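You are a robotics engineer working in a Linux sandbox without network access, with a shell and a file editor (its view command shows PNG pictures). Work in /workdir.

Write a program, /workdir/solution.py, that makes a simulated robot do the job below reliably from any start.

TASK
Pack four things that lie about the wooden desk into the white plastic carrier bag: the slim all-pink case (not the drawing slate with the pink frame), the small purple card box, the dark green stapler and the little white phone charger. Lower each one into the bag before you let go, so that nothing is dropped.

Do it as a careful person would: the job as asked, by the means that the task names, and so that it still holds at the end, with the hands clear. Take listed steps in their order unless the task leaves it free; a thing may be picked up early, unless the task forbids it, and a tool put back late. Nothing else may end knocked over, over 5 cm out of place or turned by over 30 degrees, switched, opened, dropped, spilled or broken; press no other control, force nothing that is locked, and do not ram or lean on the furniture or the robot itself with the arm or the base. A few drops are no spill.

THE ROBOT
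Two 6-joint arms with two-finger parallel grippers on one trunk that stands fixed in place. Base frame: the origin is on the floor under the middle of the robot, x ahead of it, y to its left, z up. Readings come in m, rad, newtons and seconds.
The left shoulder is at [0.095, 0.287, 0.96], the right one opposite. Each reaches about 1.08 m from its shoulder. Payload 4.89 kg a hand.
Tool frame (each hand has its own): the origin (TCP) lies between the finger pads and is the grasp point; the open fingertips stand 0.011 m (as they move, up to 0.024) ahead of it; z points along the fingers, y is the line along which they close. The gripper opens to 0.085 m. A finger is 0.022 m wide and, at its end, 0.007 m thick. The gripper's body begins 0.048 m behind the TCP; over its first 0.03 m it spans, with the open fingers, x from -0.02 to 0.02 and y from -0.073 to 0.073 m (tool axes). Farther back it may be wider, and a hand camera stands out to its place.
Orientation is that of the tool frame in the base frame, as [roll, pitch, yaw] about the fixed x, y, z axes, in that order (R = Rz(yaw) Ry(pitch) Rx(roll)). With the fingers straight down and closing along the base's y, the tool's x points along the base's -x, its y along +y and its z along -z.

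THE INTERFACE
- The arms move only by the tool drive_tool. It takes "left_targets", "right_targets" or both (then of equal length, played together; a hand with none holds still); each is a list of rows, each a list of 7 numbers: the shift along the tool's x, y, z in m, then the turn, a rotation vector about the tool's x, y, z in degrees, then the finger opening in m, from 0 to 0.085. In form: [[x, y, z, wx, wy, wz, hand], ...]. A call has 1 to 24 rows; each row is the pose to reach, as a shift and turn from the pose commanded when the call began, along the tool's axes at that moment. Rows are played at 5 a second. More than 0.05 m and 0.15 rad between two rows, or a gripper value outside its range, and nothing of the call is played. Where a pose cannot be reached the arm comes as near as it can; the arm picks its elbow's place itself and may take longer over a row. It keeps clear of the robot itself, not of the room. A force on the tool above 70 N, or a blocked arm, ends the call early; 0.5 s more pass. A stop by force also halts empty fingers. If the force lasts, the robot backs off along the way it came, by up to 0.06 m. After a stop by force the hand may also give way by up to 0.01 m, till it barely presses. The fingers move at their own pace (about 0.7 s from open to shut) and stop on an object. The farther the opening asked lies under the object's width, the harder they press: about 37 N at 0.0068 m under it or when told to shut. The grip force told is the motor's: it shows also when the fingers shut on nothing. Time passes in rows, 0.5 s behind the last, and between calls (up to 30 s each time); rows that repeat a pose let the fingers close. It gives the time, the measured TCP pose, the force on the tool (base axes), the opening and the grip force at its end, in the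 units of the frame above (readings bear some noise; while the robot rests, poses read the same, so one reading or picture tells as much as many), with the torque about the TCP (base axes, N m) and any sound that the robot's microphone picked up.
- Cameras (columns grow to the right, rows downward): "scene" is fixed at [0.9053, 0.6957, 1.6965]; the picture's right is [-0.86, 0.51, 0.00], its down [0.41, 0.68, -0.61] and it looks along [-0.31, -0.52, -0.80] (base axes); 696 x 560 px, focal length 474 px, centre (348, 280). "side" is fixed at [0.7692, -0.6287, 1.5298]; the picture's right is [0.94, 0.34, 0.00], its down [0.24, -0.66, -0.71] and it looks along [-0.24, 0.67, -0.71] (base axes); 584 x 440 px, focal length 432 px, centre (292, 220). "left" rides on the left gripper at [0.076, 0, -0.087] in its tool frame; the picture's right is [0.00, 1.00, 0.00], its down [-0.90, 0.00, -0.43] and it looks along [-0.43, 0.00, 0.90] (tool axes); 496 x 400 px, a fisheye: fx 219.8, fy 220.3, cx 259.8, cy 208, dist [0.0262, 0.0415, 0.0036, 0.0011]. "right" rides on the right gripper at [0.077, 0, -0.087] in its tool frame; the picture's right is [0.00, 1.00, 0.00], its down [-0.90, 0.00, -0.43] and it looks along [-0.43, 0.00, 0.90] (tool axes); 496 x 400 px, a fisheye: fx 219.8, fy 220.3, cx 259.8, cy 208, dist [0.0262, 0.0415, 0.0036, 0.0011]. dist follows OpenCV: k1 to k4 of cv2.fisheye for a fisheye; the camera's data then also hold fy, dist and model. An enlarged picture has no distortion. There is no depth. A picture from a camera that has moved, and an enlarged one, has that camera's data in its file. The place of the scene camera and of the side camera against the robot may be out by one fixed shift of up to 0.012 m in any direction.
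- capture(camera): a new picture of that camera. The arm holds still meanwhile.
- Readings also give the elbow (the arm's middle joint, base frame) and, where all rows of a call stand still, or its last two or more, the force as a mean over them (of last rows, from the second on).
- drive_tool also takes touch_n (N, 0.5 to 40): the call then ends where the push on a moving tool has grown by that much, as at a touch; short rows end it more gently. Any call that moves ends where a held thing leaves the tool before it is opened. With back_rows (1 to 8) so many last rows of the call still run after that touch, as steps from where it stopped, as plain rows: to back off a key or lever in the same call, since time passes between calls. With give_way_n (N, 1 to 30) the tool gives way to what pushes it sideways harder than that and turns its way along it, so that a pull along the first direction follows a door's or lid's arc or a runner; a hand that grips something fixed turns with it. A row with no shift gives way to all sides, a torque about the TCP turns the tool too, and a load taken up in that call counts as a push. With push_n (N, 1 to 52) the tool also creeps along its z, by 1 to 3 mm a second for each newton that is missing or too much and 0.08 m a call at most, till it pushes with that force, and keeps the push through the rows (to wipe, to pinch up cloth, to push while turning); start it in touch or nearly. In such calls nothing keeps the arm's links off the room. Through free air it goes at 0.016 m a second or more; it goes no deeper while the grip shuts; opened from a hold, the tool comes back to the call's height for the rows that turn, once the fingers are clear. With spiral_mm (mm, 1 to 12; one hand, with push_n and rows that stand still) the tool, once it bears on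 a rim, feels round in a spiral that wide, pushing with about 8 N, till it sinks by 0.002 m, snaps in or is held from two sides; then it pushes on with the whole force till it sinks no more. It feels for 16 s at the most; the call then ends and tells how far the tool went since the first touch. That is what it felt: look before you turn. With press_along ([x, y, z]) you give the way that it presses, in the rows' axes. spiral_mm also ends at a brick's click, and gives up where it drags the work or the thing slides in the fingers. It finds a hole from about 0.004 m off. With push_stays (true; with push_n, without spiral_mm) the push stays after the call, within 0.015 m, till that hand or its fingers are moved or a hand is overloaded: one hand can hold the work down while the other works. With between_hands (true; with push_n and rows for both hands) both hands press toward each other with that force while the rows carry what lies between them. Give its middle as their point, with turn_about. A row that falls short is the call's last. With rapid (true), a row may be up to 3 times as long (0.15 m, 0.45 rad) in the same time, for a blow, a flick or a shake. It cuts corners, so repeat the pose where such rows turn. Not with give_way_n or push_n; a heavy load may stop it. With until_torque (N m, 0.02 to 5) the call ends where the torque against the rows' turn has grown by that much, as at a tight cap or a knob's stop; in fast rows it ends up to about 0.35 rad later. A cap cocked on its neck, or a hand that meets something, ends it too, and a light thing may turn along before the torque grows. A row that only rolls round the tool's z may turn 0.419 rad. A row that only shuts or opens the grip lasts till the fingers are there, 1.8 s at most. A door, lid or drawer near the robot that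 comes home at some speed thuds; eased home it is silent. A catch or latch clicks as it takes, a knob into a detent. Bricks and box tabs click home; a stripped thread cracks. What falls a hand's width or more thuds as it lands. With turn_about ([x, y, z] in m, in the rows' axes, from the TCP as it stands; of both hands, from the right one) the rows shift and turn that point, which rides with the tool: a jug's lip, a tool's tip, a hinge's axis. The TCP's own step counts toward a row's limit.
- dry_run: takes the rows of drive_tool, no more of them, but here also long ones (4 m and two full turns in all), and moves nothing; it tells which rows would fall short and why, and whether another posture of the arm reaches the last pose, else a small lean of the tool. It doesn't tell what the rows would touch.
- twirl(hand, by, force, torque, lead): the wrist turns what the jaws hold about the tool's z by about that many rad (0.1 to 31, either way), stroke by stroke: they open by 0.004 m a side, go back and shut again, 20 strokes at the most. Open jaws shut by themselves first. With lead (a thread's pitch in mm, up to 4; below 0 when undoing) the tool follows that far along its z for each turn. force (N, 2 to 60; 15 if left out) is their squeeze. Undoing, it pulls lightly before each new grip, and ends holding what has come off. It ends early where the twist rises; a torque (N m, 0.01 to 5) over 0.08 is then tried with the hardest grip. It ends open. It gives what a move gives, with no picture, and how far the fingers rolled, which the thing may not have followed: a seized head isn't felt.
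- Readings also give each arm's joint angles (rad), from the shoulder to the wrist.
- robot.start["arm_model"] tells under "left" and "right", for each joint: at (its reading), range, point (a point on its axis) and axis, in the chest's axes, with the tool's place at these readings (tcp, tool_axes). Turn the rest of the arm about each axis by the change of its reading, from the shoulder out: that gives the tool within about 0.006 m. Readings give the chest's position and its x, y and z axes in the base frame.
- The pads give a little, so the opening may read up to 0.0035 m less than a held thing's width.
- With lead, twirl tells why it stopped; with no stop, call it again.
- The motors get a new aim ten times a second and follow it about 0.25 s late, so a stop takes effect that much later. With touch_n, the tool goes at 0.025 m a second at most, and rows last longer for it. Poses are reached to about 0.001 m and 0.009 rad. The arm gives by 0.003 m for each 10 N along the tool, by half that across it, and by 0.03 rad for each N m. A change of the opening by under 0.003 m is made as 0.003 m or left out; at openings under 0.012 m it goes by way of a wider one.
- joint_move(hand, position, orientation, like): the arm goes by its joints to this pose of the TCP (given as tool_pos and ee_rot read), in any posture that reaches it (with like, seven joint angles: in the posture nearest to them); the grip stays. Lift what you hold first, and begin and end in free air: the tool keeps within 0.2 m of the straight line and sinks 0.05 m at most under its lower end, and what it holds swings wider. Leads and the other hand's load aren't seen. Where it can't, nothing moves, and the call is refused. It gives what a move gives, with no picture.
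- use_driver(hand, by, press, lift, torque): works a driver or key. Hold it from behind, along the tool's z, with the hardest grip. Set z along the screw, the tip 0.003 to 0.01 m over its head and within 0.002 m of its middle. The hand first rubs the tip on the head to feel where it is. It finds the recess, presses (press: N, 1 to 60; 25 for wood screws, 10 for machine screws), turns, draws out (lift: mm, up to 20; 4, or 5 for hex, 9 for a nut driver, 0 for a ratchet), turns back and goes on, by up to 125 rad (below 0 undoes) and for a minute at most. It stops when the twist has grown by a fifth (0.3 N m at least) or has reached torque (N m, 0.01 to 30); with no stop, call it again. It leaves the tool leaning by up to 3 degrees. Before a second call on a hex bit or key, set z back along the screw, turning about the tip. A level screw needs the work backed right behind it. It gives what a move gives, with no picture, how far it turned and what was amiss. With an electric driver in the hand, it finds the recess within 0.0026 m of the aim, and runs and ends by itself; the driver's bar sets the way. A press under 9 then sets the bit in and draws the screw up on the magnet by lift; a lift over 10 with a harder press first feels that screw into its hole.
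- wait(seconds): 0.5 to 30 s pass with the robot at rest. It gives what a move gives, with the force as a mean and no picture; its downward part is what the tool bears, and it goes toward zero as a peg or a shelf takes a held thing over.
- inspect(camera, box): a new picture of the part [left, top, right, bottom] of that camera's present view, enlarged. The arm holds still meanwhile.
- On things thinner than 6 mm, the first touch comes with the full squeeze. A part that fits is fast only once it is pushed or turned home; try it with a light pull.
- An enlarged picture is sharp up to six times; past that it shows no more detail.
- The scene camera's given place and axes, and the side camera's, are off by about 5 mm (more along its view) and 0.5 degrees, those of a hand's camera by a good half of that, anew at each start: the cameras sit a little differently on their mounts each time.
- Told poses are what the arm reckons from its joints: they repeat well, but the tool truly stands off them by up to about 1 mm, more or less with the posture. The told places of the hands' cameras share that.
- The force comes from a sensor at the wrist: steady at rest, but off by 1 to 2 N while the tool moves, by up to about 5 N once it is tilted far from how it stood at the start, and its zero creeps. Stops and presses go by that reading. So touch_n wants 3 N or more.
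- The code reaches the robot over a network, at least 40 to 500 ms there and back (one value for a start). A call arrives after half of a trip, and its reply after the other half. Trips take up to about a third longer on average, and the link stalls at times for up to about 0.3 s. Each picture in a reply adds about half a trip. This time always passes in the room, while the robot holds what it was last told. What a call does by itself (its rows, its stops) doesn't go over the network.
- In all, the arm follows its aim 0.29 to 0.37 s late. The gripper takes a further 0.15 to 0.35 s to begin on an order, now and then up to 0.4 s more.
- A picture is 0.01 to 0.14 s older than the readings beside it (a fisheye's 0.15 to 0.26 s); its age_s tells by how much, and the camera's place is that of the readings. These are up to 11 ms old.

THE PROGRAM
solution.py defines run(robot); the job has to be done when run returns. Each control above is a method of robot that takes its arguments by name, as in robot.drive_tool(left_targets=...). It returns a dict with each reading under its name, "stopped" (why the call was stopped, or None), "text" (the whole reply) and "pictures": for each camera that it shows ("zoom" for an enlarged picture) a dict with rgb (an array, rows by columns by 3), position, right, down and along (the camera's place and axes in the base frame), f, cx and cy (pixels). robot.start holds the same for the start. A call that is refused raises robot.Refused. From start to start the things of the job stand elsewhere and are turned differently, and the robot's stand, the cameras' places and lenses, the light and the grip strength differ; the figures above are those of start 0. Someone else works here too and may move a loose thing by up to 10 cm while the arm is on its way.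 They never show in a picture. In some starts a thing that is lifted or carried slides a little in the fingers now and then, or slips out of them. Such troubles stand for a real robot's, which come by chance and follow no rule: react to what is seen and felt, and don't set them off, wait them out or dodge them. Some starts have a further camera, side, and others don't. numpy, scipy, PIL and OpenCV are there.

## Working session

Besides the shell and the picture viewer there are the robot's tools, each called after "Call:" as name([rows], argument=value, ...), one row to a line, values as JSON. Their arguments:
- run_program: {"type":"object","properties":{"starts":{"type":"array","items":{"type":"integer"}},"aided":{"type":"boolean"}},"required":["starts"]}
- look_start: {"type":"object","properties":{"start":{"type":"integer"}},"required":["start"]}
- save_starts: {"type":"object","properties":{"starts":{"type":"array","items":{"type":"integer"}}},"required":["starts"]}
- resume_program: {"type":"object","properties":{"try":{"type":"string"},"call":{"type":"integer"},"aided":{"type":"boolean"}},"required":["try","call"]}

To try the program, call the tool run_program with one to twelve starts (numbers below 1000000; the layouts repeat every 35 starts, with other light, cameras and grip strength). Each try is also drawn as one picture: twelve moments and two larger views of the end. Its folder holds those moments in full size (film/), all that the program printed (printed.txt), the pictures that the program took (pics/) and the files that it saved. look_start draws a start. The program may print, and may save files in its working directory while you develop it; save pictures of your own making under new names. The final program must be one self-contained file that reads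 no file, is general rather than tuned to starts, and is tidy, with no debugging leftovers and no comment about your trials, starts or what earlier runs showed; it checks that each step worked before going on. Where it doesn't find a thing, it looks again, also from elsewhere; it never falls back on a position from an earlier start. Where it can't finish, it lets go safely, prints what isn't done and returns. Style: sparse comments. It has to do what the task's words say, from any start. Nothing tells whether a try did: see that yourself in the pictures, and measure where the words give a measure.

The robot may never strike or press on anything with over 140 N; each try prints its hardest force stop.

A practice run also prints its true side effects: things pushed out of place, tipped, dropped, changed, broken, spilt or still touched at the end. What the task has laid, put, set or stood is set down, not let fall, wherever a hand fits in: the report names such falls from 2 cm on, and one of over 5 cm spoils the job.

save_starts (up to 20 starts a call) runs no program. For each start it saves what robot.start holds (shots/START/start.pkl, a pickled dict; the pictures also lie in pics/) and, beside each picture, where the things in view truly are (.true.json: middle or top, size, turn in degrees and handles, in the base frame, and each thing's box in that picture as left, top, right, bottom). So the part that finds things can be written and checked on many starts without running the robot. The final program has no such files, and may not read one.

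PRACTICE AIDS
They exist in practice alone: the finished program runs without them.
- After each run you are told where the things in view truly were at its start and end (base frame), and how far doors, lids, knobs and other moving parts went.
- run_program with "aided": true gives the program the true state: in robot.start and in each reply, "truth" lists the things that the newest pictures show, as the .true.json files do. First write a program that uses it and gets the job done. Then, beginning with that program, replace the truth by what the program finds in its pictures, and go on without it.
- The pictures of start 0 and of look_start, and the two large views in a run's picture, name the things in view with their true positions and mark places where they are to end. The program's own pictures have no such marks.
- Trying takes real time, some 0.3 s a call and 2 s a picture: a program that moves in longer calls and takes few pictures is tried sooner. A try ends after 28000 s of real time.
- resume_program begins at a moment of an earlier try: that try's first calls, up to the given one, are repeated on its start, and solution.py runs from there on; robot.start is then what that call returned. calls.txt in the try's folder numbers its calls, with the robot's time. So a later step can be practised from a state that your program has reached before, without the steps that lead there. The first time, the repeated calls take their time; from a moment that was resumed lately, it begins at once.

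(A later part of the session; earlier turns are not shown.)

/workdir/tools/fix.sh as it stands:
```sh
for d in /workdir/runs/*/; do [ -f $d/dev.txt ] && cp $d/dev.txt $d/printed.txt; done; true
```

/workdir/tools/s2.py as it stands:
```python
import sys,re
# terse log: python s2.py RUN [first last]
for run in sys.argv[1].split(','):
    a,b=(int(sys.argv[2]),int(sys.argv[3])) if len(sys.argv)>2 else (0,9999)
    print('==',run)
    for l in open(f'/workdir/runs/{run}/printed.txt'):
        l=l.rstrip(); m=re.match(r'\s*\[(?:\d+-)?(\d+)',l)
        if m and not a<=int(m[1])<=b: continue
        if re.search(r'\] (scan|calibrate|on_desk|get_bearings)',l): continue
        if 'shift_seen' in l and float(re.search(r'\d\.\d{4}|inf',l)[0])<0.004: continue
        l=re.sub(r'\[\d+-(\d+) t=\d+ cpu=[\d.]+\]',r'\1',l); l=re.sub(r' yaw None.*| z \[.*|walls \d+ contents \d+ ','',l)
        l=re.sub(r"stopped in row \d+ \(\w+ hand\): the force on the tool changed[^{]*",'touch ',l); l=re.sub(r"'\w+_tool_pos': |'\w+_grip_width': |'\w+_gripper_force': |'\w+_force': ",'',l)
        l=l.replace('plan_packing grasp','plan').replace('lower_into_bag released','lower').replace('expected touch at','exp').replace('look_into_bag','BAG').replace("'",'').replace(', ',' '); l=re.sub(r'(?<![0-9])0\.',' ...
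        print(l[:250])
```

Call:
run_program(starts=[49,50,51,52,53,54,55,56,57,58,59,60], aided=true)

```text
start 49: the program ran to its end; ended at 365 s after 201 calls; force stops 0; side effects: none; picture: runs/015_start49/film.png
truly, at the start (base frame, m): toy harmonica case middle [0.578, -0.18, 0.738], turned -90.0 degrees; white carrier bag middle [0.646, 0.032, 0.778]; card box middle [0.695, 0.531, 0.76], turned 44.0 degrees; stapler middle [0.617, 0.318, 0.762], turned 89.0 degrees; phone charger middle [0.715, -0.28, 0.736], turned -116.0 degrees
truly, at the end (base frame, m): toy harmonica case middle [0.616, 0.001, 0.74], turned 4.0 degrees; white carrier bag middle [0.645, 0.031, 0.776]; card box middle [0.633, 0.076, 0.74], turned -18.0 degrees; stapler middle [0.624, 0.07, 0.762], turned -161.0 degrees; phone charger middle [0.598, 0.001, 0.761], turned -101.0 degrees; laptop lid middle [0.711, 0.45, 0.747], turned to -0.0 degrees (shut 0.0, open 125.0); computer mouse middle [0.735, 0.365, 0.769], turned 70.0 degrees; laptop middle [0.715, 0.45, 0.733], turned -87.0 degrees; eraser middle [0.81, -0.255, 0.805], turned -75.0 degrees; upper mini drawer middle [0.844, -0.265, 0.812], slid to 0.0 (shut 0.0, open 0.105); drawing slate middle [0.665, -0.195, 0.733], turned -82.0 degrees; mini drawer chest middle [0.85, -0.265, 0.792], turned -90.0 degrees; eraser middle [0.81, -0.275, 0.742], turned -75.0 degrees; grey writing pad middle [0.65, -0.141, 0.726], turned -90.0 degrees; lower mini drawer middle [0.844, -0.265, 0.749], slid to 0.0 (shut 0.0, open 0.105); hair claw middle [0.72, -0.705, 0.777], turned -140.0 degrees
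truly, parts that move: green stapler arm turns from 0 (shut) to 6 (open) degrees: -0 at the start, -0 to -0 on the way, -0 at the end; laptop lid turns from 0 (shut) to 125 (open) degrees: -0 at the start, -0 to -0 on the way, -0 at the end; upper mini drawer slides from 0 (shut) to 105 (open) mm: 0 at the start, 0 to 0 on the way, 0 at the end; lower mini drawer slides from 0 (shut) to 105 (open) mm: 0 at the start, 0 to 0 on the way, 0 at the end; torch button slides from 0 (shut) to 2 (open) mm: -0 at the start, -0 to -0 on the way, -0 at the end; top desk drawer slides from 0 (shut) to 292 (open) mm: 0 at the start, 0 to 0 on the way, 0 at the end
picks 4 failed 0 kept 0 All four things are in the bag.

start 50: the program ran to its end; ended at 408 s after 199 calls; force stops 0; side effects: none; picture: runs/015_start50/film.png
truly, at the start (base frame, m): toy harmonica case middle [0.628, -0.13, 0.738], turned -90.0 degrees; white carrier bag middle [0.696, 0.082, 0.778]; card box middle [0.734, 0.606, 0.76], turned 72.0 degrees; stapler middle [0.683, 0.383, 0.762], turned 86.0 degrees; phone charger middle [0.773, -0.219, 0.736], turned -85.0 degrees; green stapler arm middle [0.683, 0.386, 0.783], turned to -0.0 degrees (shut 0.0, open 6.0)
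truly, at the end (base frame, m): toy harmonica case middle [0.674, 0.049, 0.74], turned 0.0 degrees; white carrier bag middle [0.693, 0.083, 0.776]; card box middle [0.683, 0.128, 0.74], turned -22.0 degrees; stapler middle [0.665, 0.118, 0.762], turned 12.0 degrees; phone charger middle [0.659, 0.05, 0.761], turned -113.0 degrees; laptop lid middle [0.761, 0.5, 0.747], turned to -0.0 degrees (shut 0.0, open 125.0); computer mouse middle [0.785, 0.415, 0.769], turned 70.0 degrees; laptop middle [0.765, 0.5, 0.733], turned -87.0 degrees; drawing slate middle [0.715, -0.145, 0.733], turned -82.0 degrees; eraser middle [0.86, -0.205, 0.805], turned -75.0 degrees; upper mini drawer middle [0.894, -0.215, 0.812], slid to 0.0 (shut 0.0, open 0.105); grey writing pad middle [0.7, -0.091, 0.726], turned -90.0 degrees; eraser middle [0.86, -0.225, 0.742], turned -75.0 degrees; mini drawer chest middle [0.9, -0.215, 0.792], turned -90.0 degrees; hair claw middle [0.77, -0.655, 0.777], turned -140.0 degrees; lower mini drawer middle [0.894, -0.215, 0.749], slid to 0.0 (shut 0.0, open 0.105)
truly, parts that move: green stapler arm turns from 0 (shut) to 6 (open) degrees: -0 at the start, -0 to -0 on the way, -0 at the end; laptop lid turns from 0 (shut) to 125 (open) degrees: -0 at the start, -0 to -0 on the way, -0 at the end; upper mini drawer slides from 0 (shut) to 105 (open) mm: 0 at the start, 0 to 0 on the way, 0 at the end; lower mini drawer slides from 0 (shut) to 105 (open) mm: 0 at the start, 0 to 0 on the way, 0 at the end; torch button slides from 0 (shut) to 2 (open) mm: -0 at the start, -0 to -0 on the way, -0 at the end; top desk drawer slides from 0 (shut) to 292 (open) mm: 0 at the start, 0 to 0 on the way, 0 at the end
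picks 4 failed 0 kept 0 All four things are in the bag.

start 51: the program ran to its end; ended at 370 s after 200 calls; force stops 0; side effects: none; picture: runs/015_start51/film.png
truly, at the start (base frame, m): toy harmonica case middle [0.628, -0.18, 0.738], turned -90.0 degrees; white carrier bag middle [0.696, 0.032, 0.778]; card box middle [0.787, 0.494, 0.76], turned -85.0 degrees; stapler middle [0.68, 0.527, 0.762], turned 117.0 degrees; phone charger middle [0.629, -0.282, 0.736], turned -82.0 degrees
truly, at the end (base frame, m): toy harmonica case middle [0.658, 0.001, 0.74], turned -5.0 degrees; white carrier bag middle [0.693, 0.035, 0.775]; card box middle [0.681, 0.078, 0.74], turned -12.0 degrees; stapler middle [0.669, 0.061, 0.762], turned 148.0 degrees; phone charger middle [0.641, 0.006, 0.761], turned -137.0 degrees; laptop lid middle [0.761, 0.45, 0.747], turned to -0.0 degrees (shut 0.0, open 125.0); computer mouse middle [0.785, 0.365, 0.769], turned 70.0 degrees; laptop middle [0.765, 0.45, 0.733], turned -87.0 degrees; drawing slate middle [0.715, -0.195, 0.733], turned -82.0 degrees; upper mini drawer middle [0.894, -0.265, 0.812], slid to 0.0 (shut 0.0, open 0.105); grey writing pad middle [0.7, -0.141, 0.726], turned -90.0 degrees; eraser middle [0.86, -0.275, 0.742], turned -75.0 degrees; mini drawer chest middle [0.9, -0.265, 0.792], turned -90.0 degrees
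truly, parts that move: green stapler arm turns from 0 (shut) to 6 (open) degrees: -0 at the start, -0 to -0 on the way, -0 at the end; laptop lid turns from 0 (shut) to 125 (open) degrees: -0 at the start, -0 to -0 on the way, -0 at the end; upper mini drawer slides from 0 (shut) to 105 (open) mm: 0 at the start, 0 to 0 on the way, 0 at the end; lower mini drawer slides from 0 (shut) to 105 (open) mm: 0 at the start, 0 to 0 on the way, 0 at the end; torch button slides from 0 (shut) to 2 (open) mm: -0 at the start, -0 to -0 on the way, -0 at the end; top desk drawer slides from 0 (shut) to 292 (open) mm: 0 at the start, 0 to 0 on the way, 0 at the end
picks 4 failed 0 kept 0 All four things are in the bag.

start 52: the program ran to its end; ended at 372 s after 200 calls; force stops 0; side effects: none; picture: runs/015_start52/film.png
truly, at the start (base frame, m): toy harmonica case middle [0.578, -0.18, 0.738], turned -90.0 degrees; white carrier bag middle [0.646, 0.032, 0.778]; card box middle [0.67, 0.533, 0.76], turned 10.0 degrees; stapler middle [0.63, 0.37, 0.762], turned -90.0 degrees; phone charger middle [0.657, -0.283, 0.736], turned 78.0 degrees; green stapler arm middle [0.63, 0.367, 0.783], turned to -0.0 degrees (shut 0.0, open 6.0)
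truly, at the end (base frame, m): toy harmonica case middle [0.609, -0.002, 0.74], turned 5.0 degrees; white carrier bag middle [0.644, 0.033, 0.775]; card box middle [0.624, 0.079, 0.74], turned -4.0 degrees; stapler middle [0.615, 0.059, 0.762], turned -176.0 degrees; phone charger middle [0.575, 0.008, 0.761], turned 53.0 degrees; laptop lid middle [0.711, 0.45, 0.747], turned to -0.0 degrees (shut 0.0, open 125.0); computer mouse middle [0.735, 0.365, 0.769], turned 70.0 degrees; laptop middle [0.715, 0.45, 0.733], turned -87.0 degrees; eraser middle [0.81, -0.255, 0.805], turned -75.0 degrees; upper mini drawer middle [0.844, -0.265, 0.812], slid to 0.0 (shut 0.0, open 0.105); drawing slate middle [0.665, -0.195, 0.733], turned -82.0 degrees; mini drawer chest middle [0.85, -0.265, 0.792], turned -90.0 degrees; eraser middle [0.81, -0.275, 0.742], turned -75.0 degrees; grey writing pad middle [0.65, -0.141, 0.726], turned -90.0 degrees; lower mini drawer middle [0.844, -0.265, 0.749], slid to 0.0 (shut 0.0, open 0.105); hair claw middle [0.72, -0.705, 0.777], turned -140.0 degrees
truly, parts that move: green stapler arm turns from 0 (shut) to 6 (open) degrees: -0 at the start, -0 to -0 on the way, -0 at the end; laptop lid turns from 0 (shut) to 125 (open) degrees: -0 at the start, -0 to -0 on the way, -0 at the end; upper mini drawer slides from 0 (shut) to 105 (open) mm: 0 at the start, 0 to 0 on the way, 0 at the end; lower mini drawer slides from 0 (shut) to 105 (open) mm: 0 at the start, 0 to 0 on the way, 0 at the end; torch button slides from 0 (shut) to 2 (open) mm: -0 at the start, -0 to -0 on the way, -0 at the end; top desk drawer slides from 0 (shut) to 292 (open) mm: 0 at the start, 0 to 0 on the way, 0 at the end
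picks 4 failed 0 kept 0 All four things are in the bag.

start 53: the program ran to its end; ended at 347 s after 201 calls; force stops 0; side effects: none; picture: runs/015_start53/film.png
truly, at the start (base frame, m): toy harmonica case middle [0.678, -0.18, 0.738], turned -90.0 degrees; white carrier bag middle [0.746, 0.032, 0.778]; card box middle [0.744, 0.532, 0.76], turned 173.0 degrees; stapler middle [0.719, 0.382, 0.762], turned 81.0 degrees; phone charger middle [0.823, -0.269, 0.736], turned -85.0 degrees
truly, at the end (base frame, m): toy harmonica case middle [0.708, 0.002, 0.74], turned 0.0 degrees; white carrier bag middle [0.744, 0.031, 0.776]; card box middle [0.73, 0.071, 0.74], turned 164.0 degrees; stapler middle [0.717, 0.068, 0.762], turned -161.0 degrees; phone charger middle [0.697, -0.003, 0.761], turned -107.0 degrees; laptop lid middle [0.811, 0.45, 0.747], turned to -0.0 degrees (shut 0.0, open 125.0); computer mouse middle [0.835, 0.365, 0.769], turned 70.0 degrees; laptop middle [0.815, 0.45, 0.733], turned -87.0 degrees; drawing slate middle [0.765, -0.195, 0.733], turned -82.0 degrees; eraser middle [0.91, -0.255, 0.805], turned -75.0 degrees; grey writing pad middle [0.75, -0.141, 0.726], turned -90.0 degrees; upper mini drawer middle [0.944, -0.265, 0.812], slid to 0.0 (shut 0.0, open 0.105)
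truly, parts that move: green stapler arm turns from 0 (shut) to 6 (open) degrees: -0 at the start, -0 to -0 on the way, -0 at the end; laptop lid turns from 0 (shut) to 125 (open) degrees: -0 at the start, -0 to -0 on the way, -0 at the end; upper mini drawer slides from 0 (shut) to 105 (open) mm: 0 at the start, 0 to 0 on the way, 0 at the end; lower mini drawer slides from 0 (shut) to 105 (open) mm: 0 at the start, 0 to 0 on the way, 0 at the end; torch button slides from 0 (shut) to 2 (open) mm: -0 at the start, -0 to -0 on the way, -0 at the end; top desk drawer slides from 0 (shut) to 292 (open) mm: 0 at the start, 0 to 0 on the way, 0 at the end
picks 4 failed 0 kept 0 All four things are in the bag.

start 54: the program ran to its end; ended at 361 s after 199 calls; force stops 0; side effects: none; picture: runs/015_start54/film.png
truly, at the start (base frame, m): toy harmonica case middle [0.578, -0.18, 0.738], turned -90.0 degrees; white carrier bag middle [0.646, 0.032, 0.778]; card box middle [0.724, 0.578, 0.76], turned -172.0 degrees; stapler middle [0.651, 0.49, 0.762], turned -4.0 degrees; phone charger middle [0.723, -0.269, 0.736], turned -85.0 degrees; green stapler arm middle [0.654, 0.49, 0.783], turned to -0.0 degrees (shut 0.0, open 6.0); laptop lid middle [0.711, 0.45, 0.747], turned to -0.0 degrees (shut 0.0, open 125.0); computer mouse middle [0.735, 0.365, 0.769], turned 70.0 degrees; laptop middle [0.715, 0.45, 0.733], turned -87.0 degrees
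truly, at the end (base frame, m): toy harmonica case middle [0.612, -0.002, 0.74], turned -3.0 degrees; white carrier bag middle [0.644, 0.033, 0.776]; card box middle [0.631, 0.074, 0.74], turned 163.0 degrees; stapler middle [0.618, 0.068, 0.762], turned 17.0 degrees; phone charger middle [0.596, -0.001, 0.761], turned -100.0 degrees; laptop lid middle [0.711, 0.45, 0.747], turned to -0.0 degrees (shut 0.0, open 125.0); computer mouse middle [0.735, 0.365, 0.769], turned 70.0 degrees; laptop middle [0.715, 0.45, 0.733], turned -87.0 degrees; eraser middle [0.81, -0.255, 0.805], turned -75.0 degrees; upper mini drawer middle [0.844, -0.265, 0.812], slid to 0.0 (shut 0.0, open 0.105); drawing slate middle [0.665, -0.195, 0.733], turned -82.0 degrees; mini drawer chest middle [0.85, -0.265, 0.792], turned -90.0 degrees; eraser middle [0.81, -0.275, 0.742], turned -75.0 degrees; grey writing pad middle [0.65, -0.141, 0.726], turned -90.0 degrees; lower mini drawer middle [0.844, -0.265, 0.749], slid to 0.0 (shut 0.0, open 0.105); hair claw middle [0.72, -0.705, 0.777], turned -140.0 degrees
truly, parts that move: green stapler arm turns from 0 (shut) to 6 (open) degrees: -0 at the start, -0 to -0 on the way, -0 at the end; laptop lid turns from 0 (shut) to 125 (open) degrees: -0 at the start, -0 to -0 on the way, -0 at the end; upper mini drawer slides from 0 (shut) to 105 (open) mm: 0 at the start, 0 to 0 on the way, 0 at the end; lower mini drawer slides from 0 (shut) to 105 (open) mm: 0 at the start, 0 to 0 on the way, 0 at the end; torch button slides from 0 (shut) to 2 (open) mm: -0 at the start, -0 to -0 on the way, -0 at the end; keyboard tray slides from 0 (shut) to 240 (open) mm: 0 at the start, 0 to 0 on the way, 0 at the end; top desk drawer slides from 0 (shut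) to 292 (open) mm: 0 at the start, 0 to 0 on the way, 0 at the end
picks 4 failed 0 kept 0 All four things are in the bag.

start 55: the program ran to its end; ended at 355 s after 199 calls; force stops 0; side effects: none; picture: runs/015_start55/film.png
truly, at the start (base frame, m): toy harmonica case middle [0.678, -0.18, 0.738], turned -90.0 degrees; white carrier bag middle [0.746, 0.032, 0.778]; card box middle [0.862, 0.513, 0.76], turned -104.0 degrees; stapler middle [0.73, 0.37, 0.762], turned -90.0 degrees; phone charger middle [0.691, -0.28, 0.736], turned 120.0 degrees
truly, at the end (base frame, m): toy harmonica case middle [0.706, 0.001, 0.74], turned -6.0 degrees; white carrier bag middle [0.742, 0.03, 0.776]; card box middle [0.73, 0.076, 0.74], turned 168.0 degrees; stapler middle [0.722, 0.062, 0.762], turned -33.0 degrees; phone charger middle [0.674, 0.006, 0.76], turned 52.0 degrees; laptop lid middle [0.811, 0.45, 0.747], turned to -0.0 degrees (shut 0.0, open 125.0); computer mouse middle [0.835, 0.365, 0.769], turned 70.0 degrees; laptop middle [0.815, 0.45, 0.733], turned -87.0 degrees; drawing slate middle [0.765, -0.195, 0.733], turned -82.0 degrees; grey writing pad middle [0.75, -0.141, 0.726], turned -90.0 degrees; upper mini drawer middle [0.944, -0.265, 0.812], slid to 0.0 (shut 0.0, open 0.105)
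truly, parts that move: green stapler arm turns from 0 (shut) to 6 (open) degrees: -0 at the start, -0 to -0 on the way, -0 at the end; laptop lid turns from 0 (shut) to 125 (open) degrees: -0 at the start, -0 to -0 on the way, -0 at the end; upper mini drawer slides from 0 (shut) to 105 (open) mm: 0 at the start, 0 to 0 on the way, 0 at the end; lower mini drawer slides from 0 (shut) to 105 (open) mm: 0 at the start, 0 to 0 on the way, 0 at the end; torch button slides from 0 (shut) to 2 (open) mm: -0 at the start, -0 to -0 on the way, -0 at the end; top desk drawer slides from 0 (shut) to 292 (open) mm: 0 at the start, 0 to 0 on the way, 0 at the end
picks 4 failed 0 kept 0 All four things are in the bag.

start 56: the program ran to its end; ended at 357 s after 201 calls; force stops 0; side effects: none; picture: runs/015_start56/film.png
truly, at the start (base frame, m): toy harmonica case middle [0.628, -0.18, 0.738], turned -90.0 degrees; white carrier bag middle [0.696, 0.032, 0.778]; card box middle [0.693, 0.57, 0.76], turned -166.0 degrees; stapler middle [0.824, 0.525, 0.762], turned 32.0 degrees; phone charger middle [0.773, -0.269, 0.736], turned -85.0 degrees; grey writing pad middle [0.7, -0.141, 0.726], turned -90.0 degrees; drawing slate middle [0.715, -0.195, 0.733], turned -82.0 degrees
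truly, at the end (base frame, m): toy harmonica case middle [0.665, -0.003, 0.74], turned 6.0 degrees; white carrier bag middle [0.695, 0.031, 0.776]; card box middle [0.683, 0.078, 0.74], turned 163.0 degrees; stapler middle [0.673, 0.066, 0.762], turned 16.0 degrees; phone charger middle [0.655, -0.001, 0.761], turned -99.0 degrees; laptop lid middle [0.761, 0.45, 0.747], turned to -0.0 degrees (shut 0.0, open 125.0); computer mouse middle [0.785, 0.365, 0.769], turned 70.0 degrees; laptop middle [0.765, 0.45, 0.733], turned -87.0 degrees; drawing slate middle [0.715, -0.195, 0.733], turned -82.0 degrees; eraser middle [0.86, -0.255, 0.805], turned -75.0 degrees; upper mini drawer middle [0.894, -0.265, 0.812], slid to 0.0 (shut 0.0, open 0.105); grey writing pad middle [0.7, -0.141, 0.726], turned -90.0 degrees; eraser middle [0.86, -0.275, 0.742], turned -75.0 degrees; mini drawer chest middle [0.9, -0.265, 0.792], turned -90.0 degrees; hair claw middle [0.77, -0.705, 0.777], turned -140.0 degrees; lower mini drawer middle [0.894, -0.265, 0.749], slid to 0.0 (shut 0.0, open 0.105)
truly, parts that move: laptop lid turns from 0 (shut) to 125 (open) degrees: -0 at the start, -0 to -0 on the way, -0 at the end; green stapler arm turns from 0 (shut) to 6 (open) degrees: -0 at the start, -0 to -0 on the way, -0 at the end; upper mini drawer slides from 0 (shut) to 105 (open) mm: 0 at the start, 0 to 0 on the way, 0 at the end; lower mini drawer slides from 0 (shut) to 105 (open) mm: 0 at the start, 0 to 0 on the way, 0 at the end; torch button slides from 0 (shut) to 2 (open) mm: -0 at the start, -0 to -0 on the way, -0 at the end; top desk drawer slides from 0 (shut) to 292 (open) mm: 0 at the start, 0 to 0 on the way, 0 at the end
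picks 4 failed 0 kept 0 All four things are in the bag.

start 57: the program ran to its end; ended at 370 s after 199 calls; force stops 0; side effects: none; picture: runs/015_start57/film.png
truly, at the start (base frame, m): toy harmonica case middle [0.578, -0.18, 0.738], turned -90.0 degrees; white carrier bag middle [0.646, 0.032, 0.778]; card box middle [0.63, 0.581, 0.76], turned -155.0 degrees; stapler middle [0.63, 0.37, 0.762], turned -90.0 degrees; phone charger middle [0.672, -0.281, 0.736], turned 66.0 degrees; green stapler arm middle [0.63, 0.367, 0.783], turned to -0.0 degrees (shut 0.0, open 6.0); computer mouse middle [0.735, 0.365, 0.769], turned 70.0 degrees; drawing slate middle [0.665, -0.195, 0.733], turned -82.0 degrees; grey writing pad middle [0.65, -0.141, 0.726], turned -90.0 degrees; laptop lid middle [0.711, 0.45, 0.747], turned to -0.0 degrees (shut 0.0, open 125.0)
truly, at the end (base frame, m): toy harmonica case middle [0.609, -0.003, 0.74], turned -3.0 degrees; white carrier bag middle [0.644, 0.031, 0.776]; card box middle [0.632, 0.074, 0.74], turned 164.0 degrees; stapler middle [0.621, 0.065, 0.762], turned -160.0 degrees; phone charger middle [0.58, 0.005, 0.761], turned 73.0 degrees; laptop lid middle [0.711, 0.45, 0.747], turned to -0.0 degrees (shut 0.0, open 125.0); computer mouse middle [0.735, 0.365, 0.769], turned 70.0 degrees; laptop middle [0.715, 0.45, 0.733], turned -87.0 degrees; eraser middle [0.81, -0.255, 0.805], turned -75.0 degrees; upper mini drawer middle [0.844, -0.265, 0.812], slid to 0.0 (shut 0.0, open 0.105); drawing slate middle [0.665, -0.195, 0.733], turned -82.0 degrees; mini drawer chest middle [0.85, -0.265, 0.792], turned -90.0 degrees; eraser middle [0.81, -0.275, 0.742], turned -75.0 degrees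; grey writing pad middle [0.65, -0.141, 0.726], turned -90.0 degrees; lower mini drawer middle [0.844, -0.265, 0.749], slid to 0.0 (shut 0.0, open 0.105); school book middle [0.69, 0.485, 0.628], turned 2.0 degrees
truly, parts that move: green stapler arm turns from 0 (shut) to 6 (open) degrees: -0 at the start, -0 to -0 on the way, -0 at the end; laptop lid turns from 0 (shut) to 125 (open) degrees: -0 at the start, -0 to -0 on the way, -0 at the end; upper mini drawer slides from 0 (shut) to 105 (open) mm: 0 at the start, 0 to 0 on the way, 0 at the end; lower mini drawer slides from 0 (shut) to 105 (open) mm: 0 at the start, 0 to 0 on the way, 0 at the end; torch button slides from 0 (shut) to 2 (open) mm: -0 at the start, -0 to -0 on the way, -0 at the end; keyboard tray slides from 0 (shut) to 240 (open) mm: 0 at the start, 0 to 0 on the way, 0 at the end; top desk drawer slides from 0 (shut) to 292 (open) mm: 0 at the start, 0 to 0 on the way, 0 at the end
picks 4 failed 0 kept 0 All four things are in the bag.

start 58: the program ran to its end; ended at 1394 s after 671 calls; force stops 0; side effects: none; picture: runs/015_start58/film.png
truly, at the start (base frame, m): toy harmonica case middle [0.628, -0.18, 0.738], turned -90.0 degrees; white carrier bag middle [0.696, 0.032, 0.778]; card box middle [0.751, 0.549, 0.76], turned -89.0 degrees; stapler middle [0.835, 0.497, 0.762], turned -108.0 degrees; phone charger middle [0.773, -0.269, 0.736], turned -85.0 degrees; computer mouse middle [0.785, 0.365, 0.769], turned 70.0 degrees; laptop lid middle [0.761, 0.45, 0.747], turned to -0.0 degrees (shut 0.0, open 125.0); laptop middle [0.765, 0.45, 0.733], turned -87.0 degrees; green stapler arm middle [0.834, 0.494, 0.783], turned to -0.0 degrees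 (shut 0.0, open 6.0)
truly, at the end (base frame, m): toy harmonica case middle [0.663, 0.002, 0.74], turned -4.0 degrees; white carrier bag middle [0.683, 0.029, 0.765]; card box middle [0.682, 0.079, 0.74], turned 167.0 degrees; stapler middle [0.632, -0.046, 0.744], turned 176.0 degrees; phone charger middle [0.668, 0.013, 0.761], turned -95.0 degrees; laptop lid middle [0.761, 0.45, 0.747], turned to -0.0 degrees (shut 0.0, open 125.0); computer mouse middle [0.785, 0.365, 0.769], turned 70.0 degrees; laptop middle [0.765, 0.45, 0.733], turned -87.0 degrees; drawing slate middle [0.715, -0.195, 0.733], turned -82.0 degrees; eraser middle [0.86, -0.255, 0.805], turned -75.0 degrees; upper mini drawer middle [0.894, -0.265, 0.812], slid to 0.0 (shut 0.0, open 0.105); grey writing pad middle [0.7, -0.141, 0.726], turned -90.0 degrees; eraser middle [0.86, -0.275, 0.742], turned -75.0 degrees; mini drawer chest middle [0.9, -0.265, 0.792], turned -90.0 degrees; hair claw middle [0.77, -0.705, 0.777], turned -140.0 degrees; lower mini drawer middle [0.894, -0.265, 0.749], slid to 0.0 (shut 0.0, open 0.105)
truly, parts that move: laptop lid turns from 0 (shut) to 125 (open) degrees: -0 at the start, -0 to -0 on the way, -0 at the end; green stapler arm turns from 0 (shut) to 6 (open) degrees: -0 at the start, -0 to 0.1 on the way, -0 at the end; upper mini drawer slides from 0 (shut) to 105 (open) mm: 0 at the start, 0 to 0 on the way, 0 at the end; lower mini drawer slides from 0 (shut) to 105 (open) mm: 0 at the start, 0 to 0 on the way, 0 at the end; torch button slides from 0 (shut) to 2 (open) mm: -0 at the start, -0 to -0 on the way, -0 at the end; top desk drawer slides from 0 (shut) to 292 (open) mm: 0 at the start, 0 to 0 on the way, 0 at the end; keyboard tray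 slides from 0 (shut) to 240 (open) mm: 0 at the start, 0 to 0 on the way, 0 at the end
picks 13 failed 1 kept 9 All four things are in the bag.

start 59: the program ran to its end; ended at 444 s after 227 calls; force stops 0; side effects: none; picture: runs/015_start59/film.png
truly, at the start (base frame, m): toy harmonica case middle [0.578, -0.18, 0.738], turned -90.0 degrees; white carrier bag middle [0.646, 0.032, 0.778]; card box middle [0.704, 0.573, 0.76], turned 49.0 degrees; stapler middle [0.744, 0.451, 0.762], turned 5.0 degrees; phone charger middle [0.639, -0.284, 0.736], turned -84.0 degrees
truly, at the end (base frame, m): toy harmonica case middle [0.612, -0.004, 0.74], turned 0.0 degrees; white carrier bag middle [0.643, 0.033, 0.776]; card box middle [0.626, 0.08, 0.74], turned -2.0 degrees; stapler middle [0.614, 0.061, 0.762], turned 8.0 degrees; phone charger middle [0.592, -0.004, 0.761], turned -130.0 degrees; laptop lid middle [0.711, 0.45, 0.747], turned to -0.0 degrees (shut 0.0, open 125.0); computer mouse middle [0.735, 0.365, 0.769], turned 70.0 degrees; laptop middle [0.715, 0.45, 0.733], turned -87.0 degrees; eraser middle [0.81, -0.255, 0.805], turned -75.0 degrees; upper mini drawer middle [0.844, -0.265, 0.812], slid to 0.0 (shut 0.0, open 0.105); drawing slate middle [0.665, -0.195, 0.733], turned -82.0 degrees; eraser middle [0.81, -0.275, 0.742], turned -75.0 degrees; mini drawer chest middle [0.85, -0.265, 0.792], turned -90.0 degrees; grey writing pad middle [0.65, -0.141, 0.726], turned -90.0 degrees; lower mini drawer middle [0.844, -0.265, 0.749], slid to 0.0 (shut 0.0, open 0.105); hair claw middle [0.72, -0.705, 0.777], turned -140.0 degrees
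truly, parts that move: green stapler arm turns from 0 (shut) to 6 (open) degrees: -0 at the start, -0 to -0 on the way, -0 at the end; laptop lid turns from 0 (shut) to 125 (open) degrees: -0 at the start, -0 to -0 on the way, -0 at the end; upper mini drawer slides from 0 (shut) to 105 (open) mm: 0 at the start, 0 to 0 on the way, 0 at the end; lower mini drawer slides from 0 (shut) to 105 (open) mm: 0 at the start, 0 to 0 on the way, 0 at the end; torch button slides from 0 (shut) to 2 (open) mm: -0 at the start, -0 to -0 on the way, -0 at the end; top desk drawer slides from 0 (shut) to 292 (open) mm: 0 at the start, 0 to 0 on the way, 0 at the end
picks 4 failed 1 kept 0 All four things are in the bag.

start 60: the program ran to its end; ended at 432 s after 199 calls; force stops 0; side effects: none; picture: runs/015_start60/film.png
truly, at the start (base frame, m): toy harmonica case middle [0.628, -0.18, 0.738], turned -90.0 degrees; white carrier bag middle [0.696, 0.032, 0.778]; card box middle [0.688, 0.513, 0.76], turned -99.0 degrees; stapler middle [0.68, 0.37, 0.762], turned -90.0 degrees; phone charger middle [0.773, -0.269, 0.736], turned -85.0 degrees
truly, at the end (base frame, m): toy harmonica case middle [0.662, -0.002, 0.74], turned 5.0 degrees; white carrier bag middle [0.694, 0.031, 0.776]; card box middle [0.68, 0.075, 0.74], turned 161.0 degrees; stapler middle [0.673, 0.057, 0.762], turned -38.0 degrees; phone charger middle [0.652, -0.001, 0.761], turned -108.0 degrees; laptop lid middle [0.761, 0.45, 0.747], turned to -0.0 degrees (shut 0.0, open 125.0); computer mouse middle [0.785, 0.365, 0.769], turned 70.0 degrees; laptop middle [0.765, 0.45, 0.733], turned -87.0 degrees; drawing slate middle [0.715, -0.195, 0.733], turned -82.0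 degrees; upper mini drawer middle [0.894, -0.265, 0.812], slid to 0.0 (shut 0.0, open 0.105); grey writing pad middle [0.7, -0.141, 0.726], turned -90.0 degrees; eraser middle [0.86, -0.275, 0.742], turned -75.0 degrees; mini drawer chest middle [0.9, -0.265, 0.792], turned -90.0 degrees; hair claw middle [0.77, -0.705, 0.777], turned -140.0 degrees; lower mini drawer middle [0.894, -0.265, 0.749], slid to 0.0 (shut 0.0, open 0.105)
truly, parts that move: green stapler arm turns from 0 (shut) to 6 (open) degrees: -0 at the start, -0 to -0 on the way, -0 at the end; laptop lid turns from 0 (shut) to 125 (open) degrees: -0 at the start, -0 to -0 on the way, -0 at the end; upper mini drawer slides from 0 (shut) to 105 (open) mm: 0 at the start, 0 to 0 on the way, 0 at the end; lower mini drawer slides from 0 (shut) to 105 (open) mm: 0 at the start, 0 to 0 on the way, 0 at the end; torch button slides from 0 (shut) to 2 (open) mm: -0 at the start, -0 to -0 on the way, -0 at the end; keyboard tray slides from 0 (shut) to 240 (open) mm: 0 at the start, 0 to 0 on the way, 0 at the end; top desk drawer slides from 0 (shut) to 292 (open) mm: 0 at the start, 0 to 0 on the way, 0 at the end
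picks 4 failed 0 kept 0 All four things are in the bag.
```

```bash
cd /workdir && sh tools/fix.sh; python tools/s2.py 015_start58 | cut -c1-200 | grep -v "empty_hand" | head -64
```

```text
== 015_start58
48 BAG mouth [.651 .026] top .914 seen [] TRUE [.696 .032 .778]
58 plan yaw -1.55 tilt .0 open .076 tips [.0 .0 .003] cost .3 | spot [.681 .072 .738] yaw -.30 roll .35 cost 8.4 risk 4.2 clr {wall: [20 27 36 19 15 13] cont: [57 999 46 43 120 38]}
65 pick False width .0764 at [.7504 .5483 .774] TRUE [.72 .455 .76] yaw -91.0 tilt 0
87 plan yaw 1.55 tilt .0 open .076 tips [.0 .0 .003] cost .3 | spot [.681 .072 .738] yaw -.30 roll .35 cost 8.4 risk 4.2 clr {wall: [20 27 36 19 15 13] cont: [57 999 46 43 120 38]}
95 pick True width .06 at [.7193 .4537 .7899] TRUE [.719 .455 .78] yaw -91.0 tilt 0
  [101] STOP touch {[.6796 .065 .759] [.1 .1 1.9] .06 43.8}
104 lower True exp [.6792 .0651 .7591] TRUE [.683 .075 .74] yaw 165.0 tilt 0
114 BAG mouth [.651 .024] top .913 seen [card box] TRUE [.696 .032 .778]
125 plan yaw -1.57 tilt .1 open .055 tips [-.03 .0 .0045] cost 4.1 | spot [.66 -.004 .732] yaw .00 roll -.21 cost 9.0 risk 3.2 clr {wall: [15 15 37 31 20 16] cont: [14 999 95 80 98 14]}
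133 pick True width .0359 at [.6288 -.1533 .7738] TRUE [.628 -.18 .758] yaw -89.0 tilt 0
  [139] STOP touch {[.6336 .0013 .7586] [-.1 -.5 -.1] .0359 43.6}
142 lower True exp [.6331 .0013 .7585] TRUE [.661 -.004 .74] yaw -1.0 tilt 0
152 BAG mouth [.642 .017] top .913 seen [card box pink case] TRUE [.693 .031 .775]
162 plan yaw .08 tilt -.2 open .044 tips [.0 .0 .0053] cost 8.7 | spot [.651 -.008 .752] yaw -.15 roll -.21 cost 21.0 risk 1.7 clr {wall: [19 13 37 34 15 25]}
170 pick True width .034 at [.7607 -.2697 .7698] TRUE [.773 -.269 .756] yaw -85.0 tilt 0
179 lower True exp [.6469 -.0015 .7788] TRUE [.66 -.006 .761] yaw -98.0 tilt 0
189 BAG mouth [.636 .011] top .896 seen [card box pink case] TRUE [.69 .03 .774]
200 plan yaw 1.26 tilt .0 open .046 tips [-.015 .0 .018] cost 1.5 | spot [.652 .039 .731] yaw -.30 roll .21 cost 175.5 risk 164.3 clr {wall: [11 0 32 22 33 2] cont: [4 0 94 80 96 0]}
210 BAG mouth [.632 .008] top .899 seen [card box pink case] TRUE [.69 .03 .774]
220 plan yaw 1.26 tilt -.1 open .046 tips [.0 .0 .0188] cost .5 | spot [.648 .033 .731] yaw -.15 roll .21 cost 206.4 risk 193.7 clr {wall: [14 0 20 11 28 0] cont: [3 0 27 34 79 0]}
228 pick True width .0268 at [.8336 .4957 .8105] TRUE [.834 .497 .782] yaw -108.0 tilt 0
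  [233] STOP touch {[.6444 .016 .814] [-.3 -.2 1.4] .0268 44.8}
235 lower False exp [.6448 .024 .7729] TRUE [.64 -.018 .973] yaw 172.0 tilt 12
  [241] STOP touch {[.8347 .4957 .7909] [.0 -.5 1.2] .0268 45.0}
254 BAG mouth [.626 .009] top .892 seen [card box pink case] TRUE [.689 .029 .773]
264 plan yaw 1.27 tilt -.1 open .046 tips [.0 .0 .0195] cost .8 | spot [.657 .035 .732] yaw -.15 roll .28 cost 212.7 risk 199.2 clr {wall: [8 0 10 4 23 0] cont: [4 1 10 19 78 0]}
272 pick True width .0268 at [.8333 .4941 .8125] TRUE [.834 .498 .782] yaw -107.0 tilt 0
  [277] STOP touch {[.6503 .0116 .8161] [-.5 .2 2.9] .0268 44.6}
279 lower False exp [.6515 .0237 .7738] TRUE [.647 -.031 .964] yaw 171.0 tilt 16
  [286] STOP touch {[.833 .4942 .7927] [.3 .0 1.4] .0268 44.3}
299 BAG mouth [.644 -.002] top .861 seen [card box pink case] TRUE [.69 .027 .767]
309 plan yaw 1.27 tilt .0 open .046 tips [.0 .0 .018] cost .3 | spot [.633 -.044 .733] yaw -.30 roll -.35 cost 255.4 risk 226.4 clr {wall: [0 2 39 38 31 0] cont: [0 16 41 74 61 0]}
317 pick True width .0268 at [.8334 .4987 .8095] TRUE [.833 .498 .782] yaw -107.0 tilt 0
  [322] STOP touch {[.6419 -.0157 .8133] [.0 .2 .3] .0268 44.9}
324 lower False exp [.6371 -.0305 .7719] TRUE [.654 .026 .934] yaw 163.0 tilt 20
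  [331] STOP touch {[.8336 .499 .79] [-.5 .2 1.4] .0268 45.5}
344 BAG mouth [.642 -.004] top .863 seen [card box pink case] TRUE [.689 .027 .767]
354 plan yaw 1.29 tilt .0 open .046 tips [-.0075 .0 .018] cost .9 | spot [.635 -.046 .733] yaw -.15 roll -.35 cost 184.8 risk 157.0 clr {wall: [0 3 40 43 34 0] cont: [0 999 47 69 72 0]}
362 pick True width .0268 at [.8309 .4917 .8098] TRUE [.833 .499 .782] yaw -107.0 tilt 1
  [367] STOP touch {[.6329 -.0151 .8134] [-.2 -.1 -.2] .0268 44.2}
369 lower False exp [.6299 -.0305 .7722] TRUE [.646 .028 .936] yaw 171.0 tilt 20
  [376] STOP touch {[.8308 .4915 .7905] [.0 .0 -.1] .0268 44.2}
389 BAG mouth [.642 -.004] top .865 seen [card box pink case] TRUE [.689 .027 .767]
399 plan yaw 1.29 tilt .0 open .046 tips [.0 .0 .018] cost .3 | spot [.629 -.046 .733] yaw -.30 roll -.35 cost 213.3 risk 185.1 clr {wall: [0 1 38 38 31 0] cont: [0 999 45 73 63 0]}
407 pick True width .0268 at [.8321 .499 .8105] TRUE [.832 .499 .782] yaw -106.0 tilt 0
  [412] STOP touch {[.6381 -.018 .8145] [-.4 .1 .0] .0268 45.3}
414 lower False exp [.6328 -.0321 .7719] TRUE [.651 .025 .937] yaw 163.0 tilt 20
  [421] STOP touch {[.8323 .4994 .7912] [-.5 .7 1.6] .0268 44.3}
434 BAG mouth [.641 -.004] top .864 seen [card box pink case] TRUE [.689 .027 .767]
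444 plan yaw 1.29 tilt .0 open .046 tips [-.015 .0 .018] cost 1.5 | spot [.634 -.046 .733] yaw -.15 roll -.35 cost 188.0 risk 159.4 clr {wall: [0 3 39 42 38 1] cont: [0 999 44 64 75 0]}
452 pick True width .0268 at [.8278 .4857 .8098] TRUE [.832 .5 .783] yaw -106.0 tilt 0
  [457] STOP touch {[.6242 -.0146 .8117] [-.1 -.1 -2.2] .0268 45.3}
459 lower False exp [.6213 -.0296 .7721] TRUE [.646 .028 .938] yaw 172.0 tilt 20
  [466] STOP touch {[.8273 .4853 .7891] [-.2 .4 .1] .0268 44.5}
479 BAG mouth [.641 -.004] top .865 seen [card box pink case] TRUE [.689 .027 .767]
489 plan yaw 1.29 tilt -.1 open .046 tips [-.0075 .0 .0195] cost 1.4 | spot [.644 -.044 .733] yaw .00 roll -.35 cost 153.5 risk 128.1 clr {wall: [6 3 38 55 25 6] cont: [0 999 41 60 78 0]}
497 pick True width .0268 at [.8278 .4901 .8103] TRUE [.831 .501 .782] yaw -106.0 tilt 0
  [502] STOP touch {[.6334 -.0142 .812] [.0 -.1 -4.0] .0268 44.5}
504 lower False exp [.6332 -.0288 .7737] TRUE [.644 .031 .938] yaw 180.0 tilt 20
  [511] STOP touch {[.8279 .4901 .7912] [.0 .1 1.1] .0268 44.7}
524 BAG mouth [.639 -.004] top .865 seen [card box pink case] TRUE [.689 .027 .767]
534 plan yaw 1.29 tilt .0 open .046 tips [-.015 .0 .018] cost 1.5 | spot [.638 -.046 .733] yaw -.15 roll -.35 cost 170.7 risk 142.9 clr {wall: [6 4 39 44 33 0] cont: [0 999 44 65 73 2]}
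544 BAG mouth [.641 -.004] top .865 seen [card box pink case] TRUE [.689 .027 .767]
```

View /workdir/runs/015_start58/film.png

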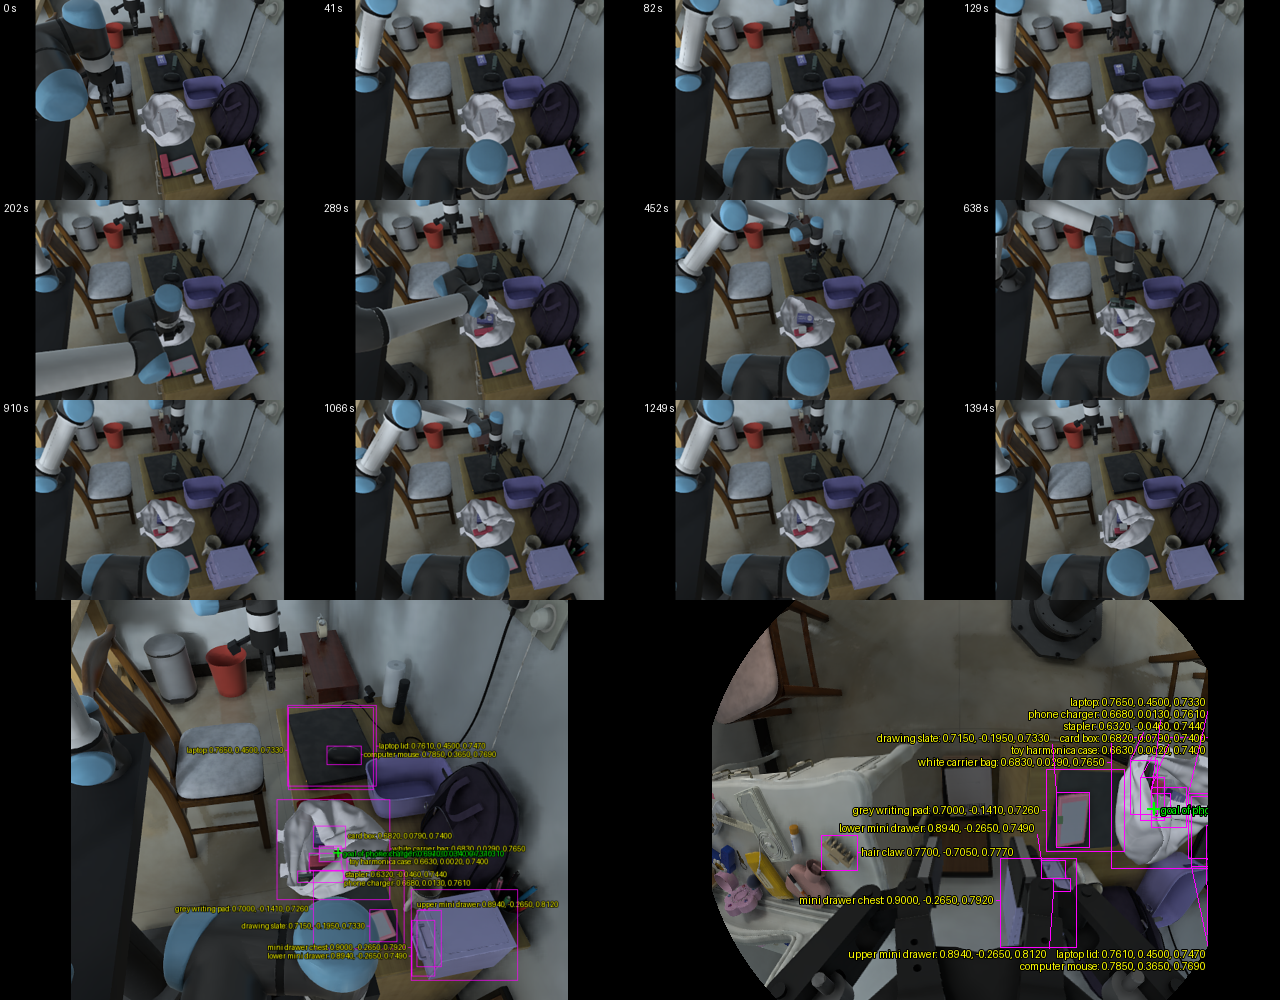

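```bash
cd /workdir/tools && cat t19.py; python t19.py 015_start58:0 015_start58:1 015_start58:2 015_start58:3 015_start58:6; grep -h look_into_bag ../runs/012_start23/printed.txt ../runs/015_start58/printed.txt | sed -E 's/.*t=([0-9]*).*mouth (.*) top (\S*) .*z (0\.[0-9]*) (.*)/\1 \2 \3 true \4 \5/' | head -11; grep -h look_into_bag ../runs/015_start60/printed.txt | sed -E 's/.*t=([0-9]*).*mouth (.*) top (\S*) .*z (0\.[0-9]*) (.*)/\1 \2 \3 true \4 \5/'
```

```text
from rp import *
rows=[]
for a in sys.argv[1:]:
    name,i=a.split(':'); r=Run(name); sc,bag=r.bag(r.bags[int(i)]); w=r.white[r.side(r.bags[int(i)])]
    rows.append(np.hstack([*show(sc,w),showbag(bag)]))
cv2.imwrite('/workdir/viz/a.png',np.vstack(rows)[...,::-1])
62 [0.653, 0.027] 0.914 true 0.915 [[0.838, 0.014, 0.741], [0.737, 0.163, 0.778], [0.537, 0.105, 0.821], [0.626, -0.095, 0.771]]
136 [0.654, 0.024] 0.916 true 0.917 [[0.839, 0.014, 0.741], [0.736, 0.162, 0.778], [0.539, 0.099, 0.825], [0.686, -0.112, 0.802]]
211 [0.638, 0.019] 0.912 true 0.913 [[0.837, 0.013, 0.744], [0.736, 0.164, 0.78], [0.534, 0.097, 0.814], [0.679, -0.109, 0.799]]
272 [0.638, 0.017] 0.911 true 0.912 [[0.837, 0.013, 0.744], [0.736, 0.164, 0.78], [0.534, 0.097, 0.813], [0.679, -0.11, 0.799]]
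324 [0.639, 0.021] 0.909 true 0.912 [[0.837, 0.013, 0.744], [0.736, 0.164, 0.78], [0.534, 0.097, 0.813], [0.679, -0.11, 0.799]]
410 [0.633, 0.013] 0.893 true 0.898 [[0.837, 0.014, 0.743], [0.733, 0.161, 0.785], [0.526, 0.097, 0.804], [0.68, -0.109, 0.799]]
60 [0.651, 0.026] 0.914 true 0.915 [[0.838, 0.014, 0.741], [0.737, 0.163, 0.778], [0.537, 0.105, 0.821], [0.626, -0.095, 0.771]]
178 [0.651, 0.024] 0.913 true 0.916 [[0.838, 0.013, 0.741], [0.738, 0.162, 0.778], [0.54, 0.102, 0.825], [0.684, -0.111, 0.803]]
250 [0.642, 0.017] 0.913 true 0.915 [[0.837, 0.013, 0.744], [0.738, 0.165, 0.779], [0.539, 0.097, 0.818], [0.678, -0.11, 0.799]]
312 [0.636, 0.011] 0.896 true 0.901 [[0.837, 0.013, 0.744], [0.735, 0.162, 0.784], [0.529, 0.098, 0.807], [0.679, -0.109, 0.799]]
368 [0.632, 0.008] 0.899 true 0.901 [[0.837, 0.013, 0.744], [0.735, 0.162, 0.784], [0.529, 0.098, 0.807], [0.679, -0.109, 0.799]]
78 [0.652, 0.027] 0.914 true 0.915 [[0.838, 0.014, 0.741], [0.737, 0.163, 0.778], [0.537, 0.105, 0.821], [0.626, -0.095, 0.771]]
158 [0.653, 0.024] 0.917 true 0.917 [[0.838, 0.014, 0.741], [0.736, 0.162, 0.778], [0.539, 0.101, 0.824], [0.685, -0.112, 0.802]]
242 [0.647, 0.026] 0.923 true 0.921 [[0.837, 0.014, 0.742], [0.737, 0.162, 0.779], [0.534, -0.003, 0.786], [0.679, -0.108, 0.8]]
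318 [0.647, 0.026] 0.922 true 0.921 [[0.837, 0.014, 0.743], [0.737, 0.162, 0.779], [0.548, 0.094, 0.827], [0.623, -0.098, 0.761]]
427 [0.645, 0.024] 0.920 true 0.92 [[0.837, 0.015, 0.742], [0.735, 0.161, 0.779], [0.542, 0.096, 0.821], [0.624, -0.098, 0.761]]
```

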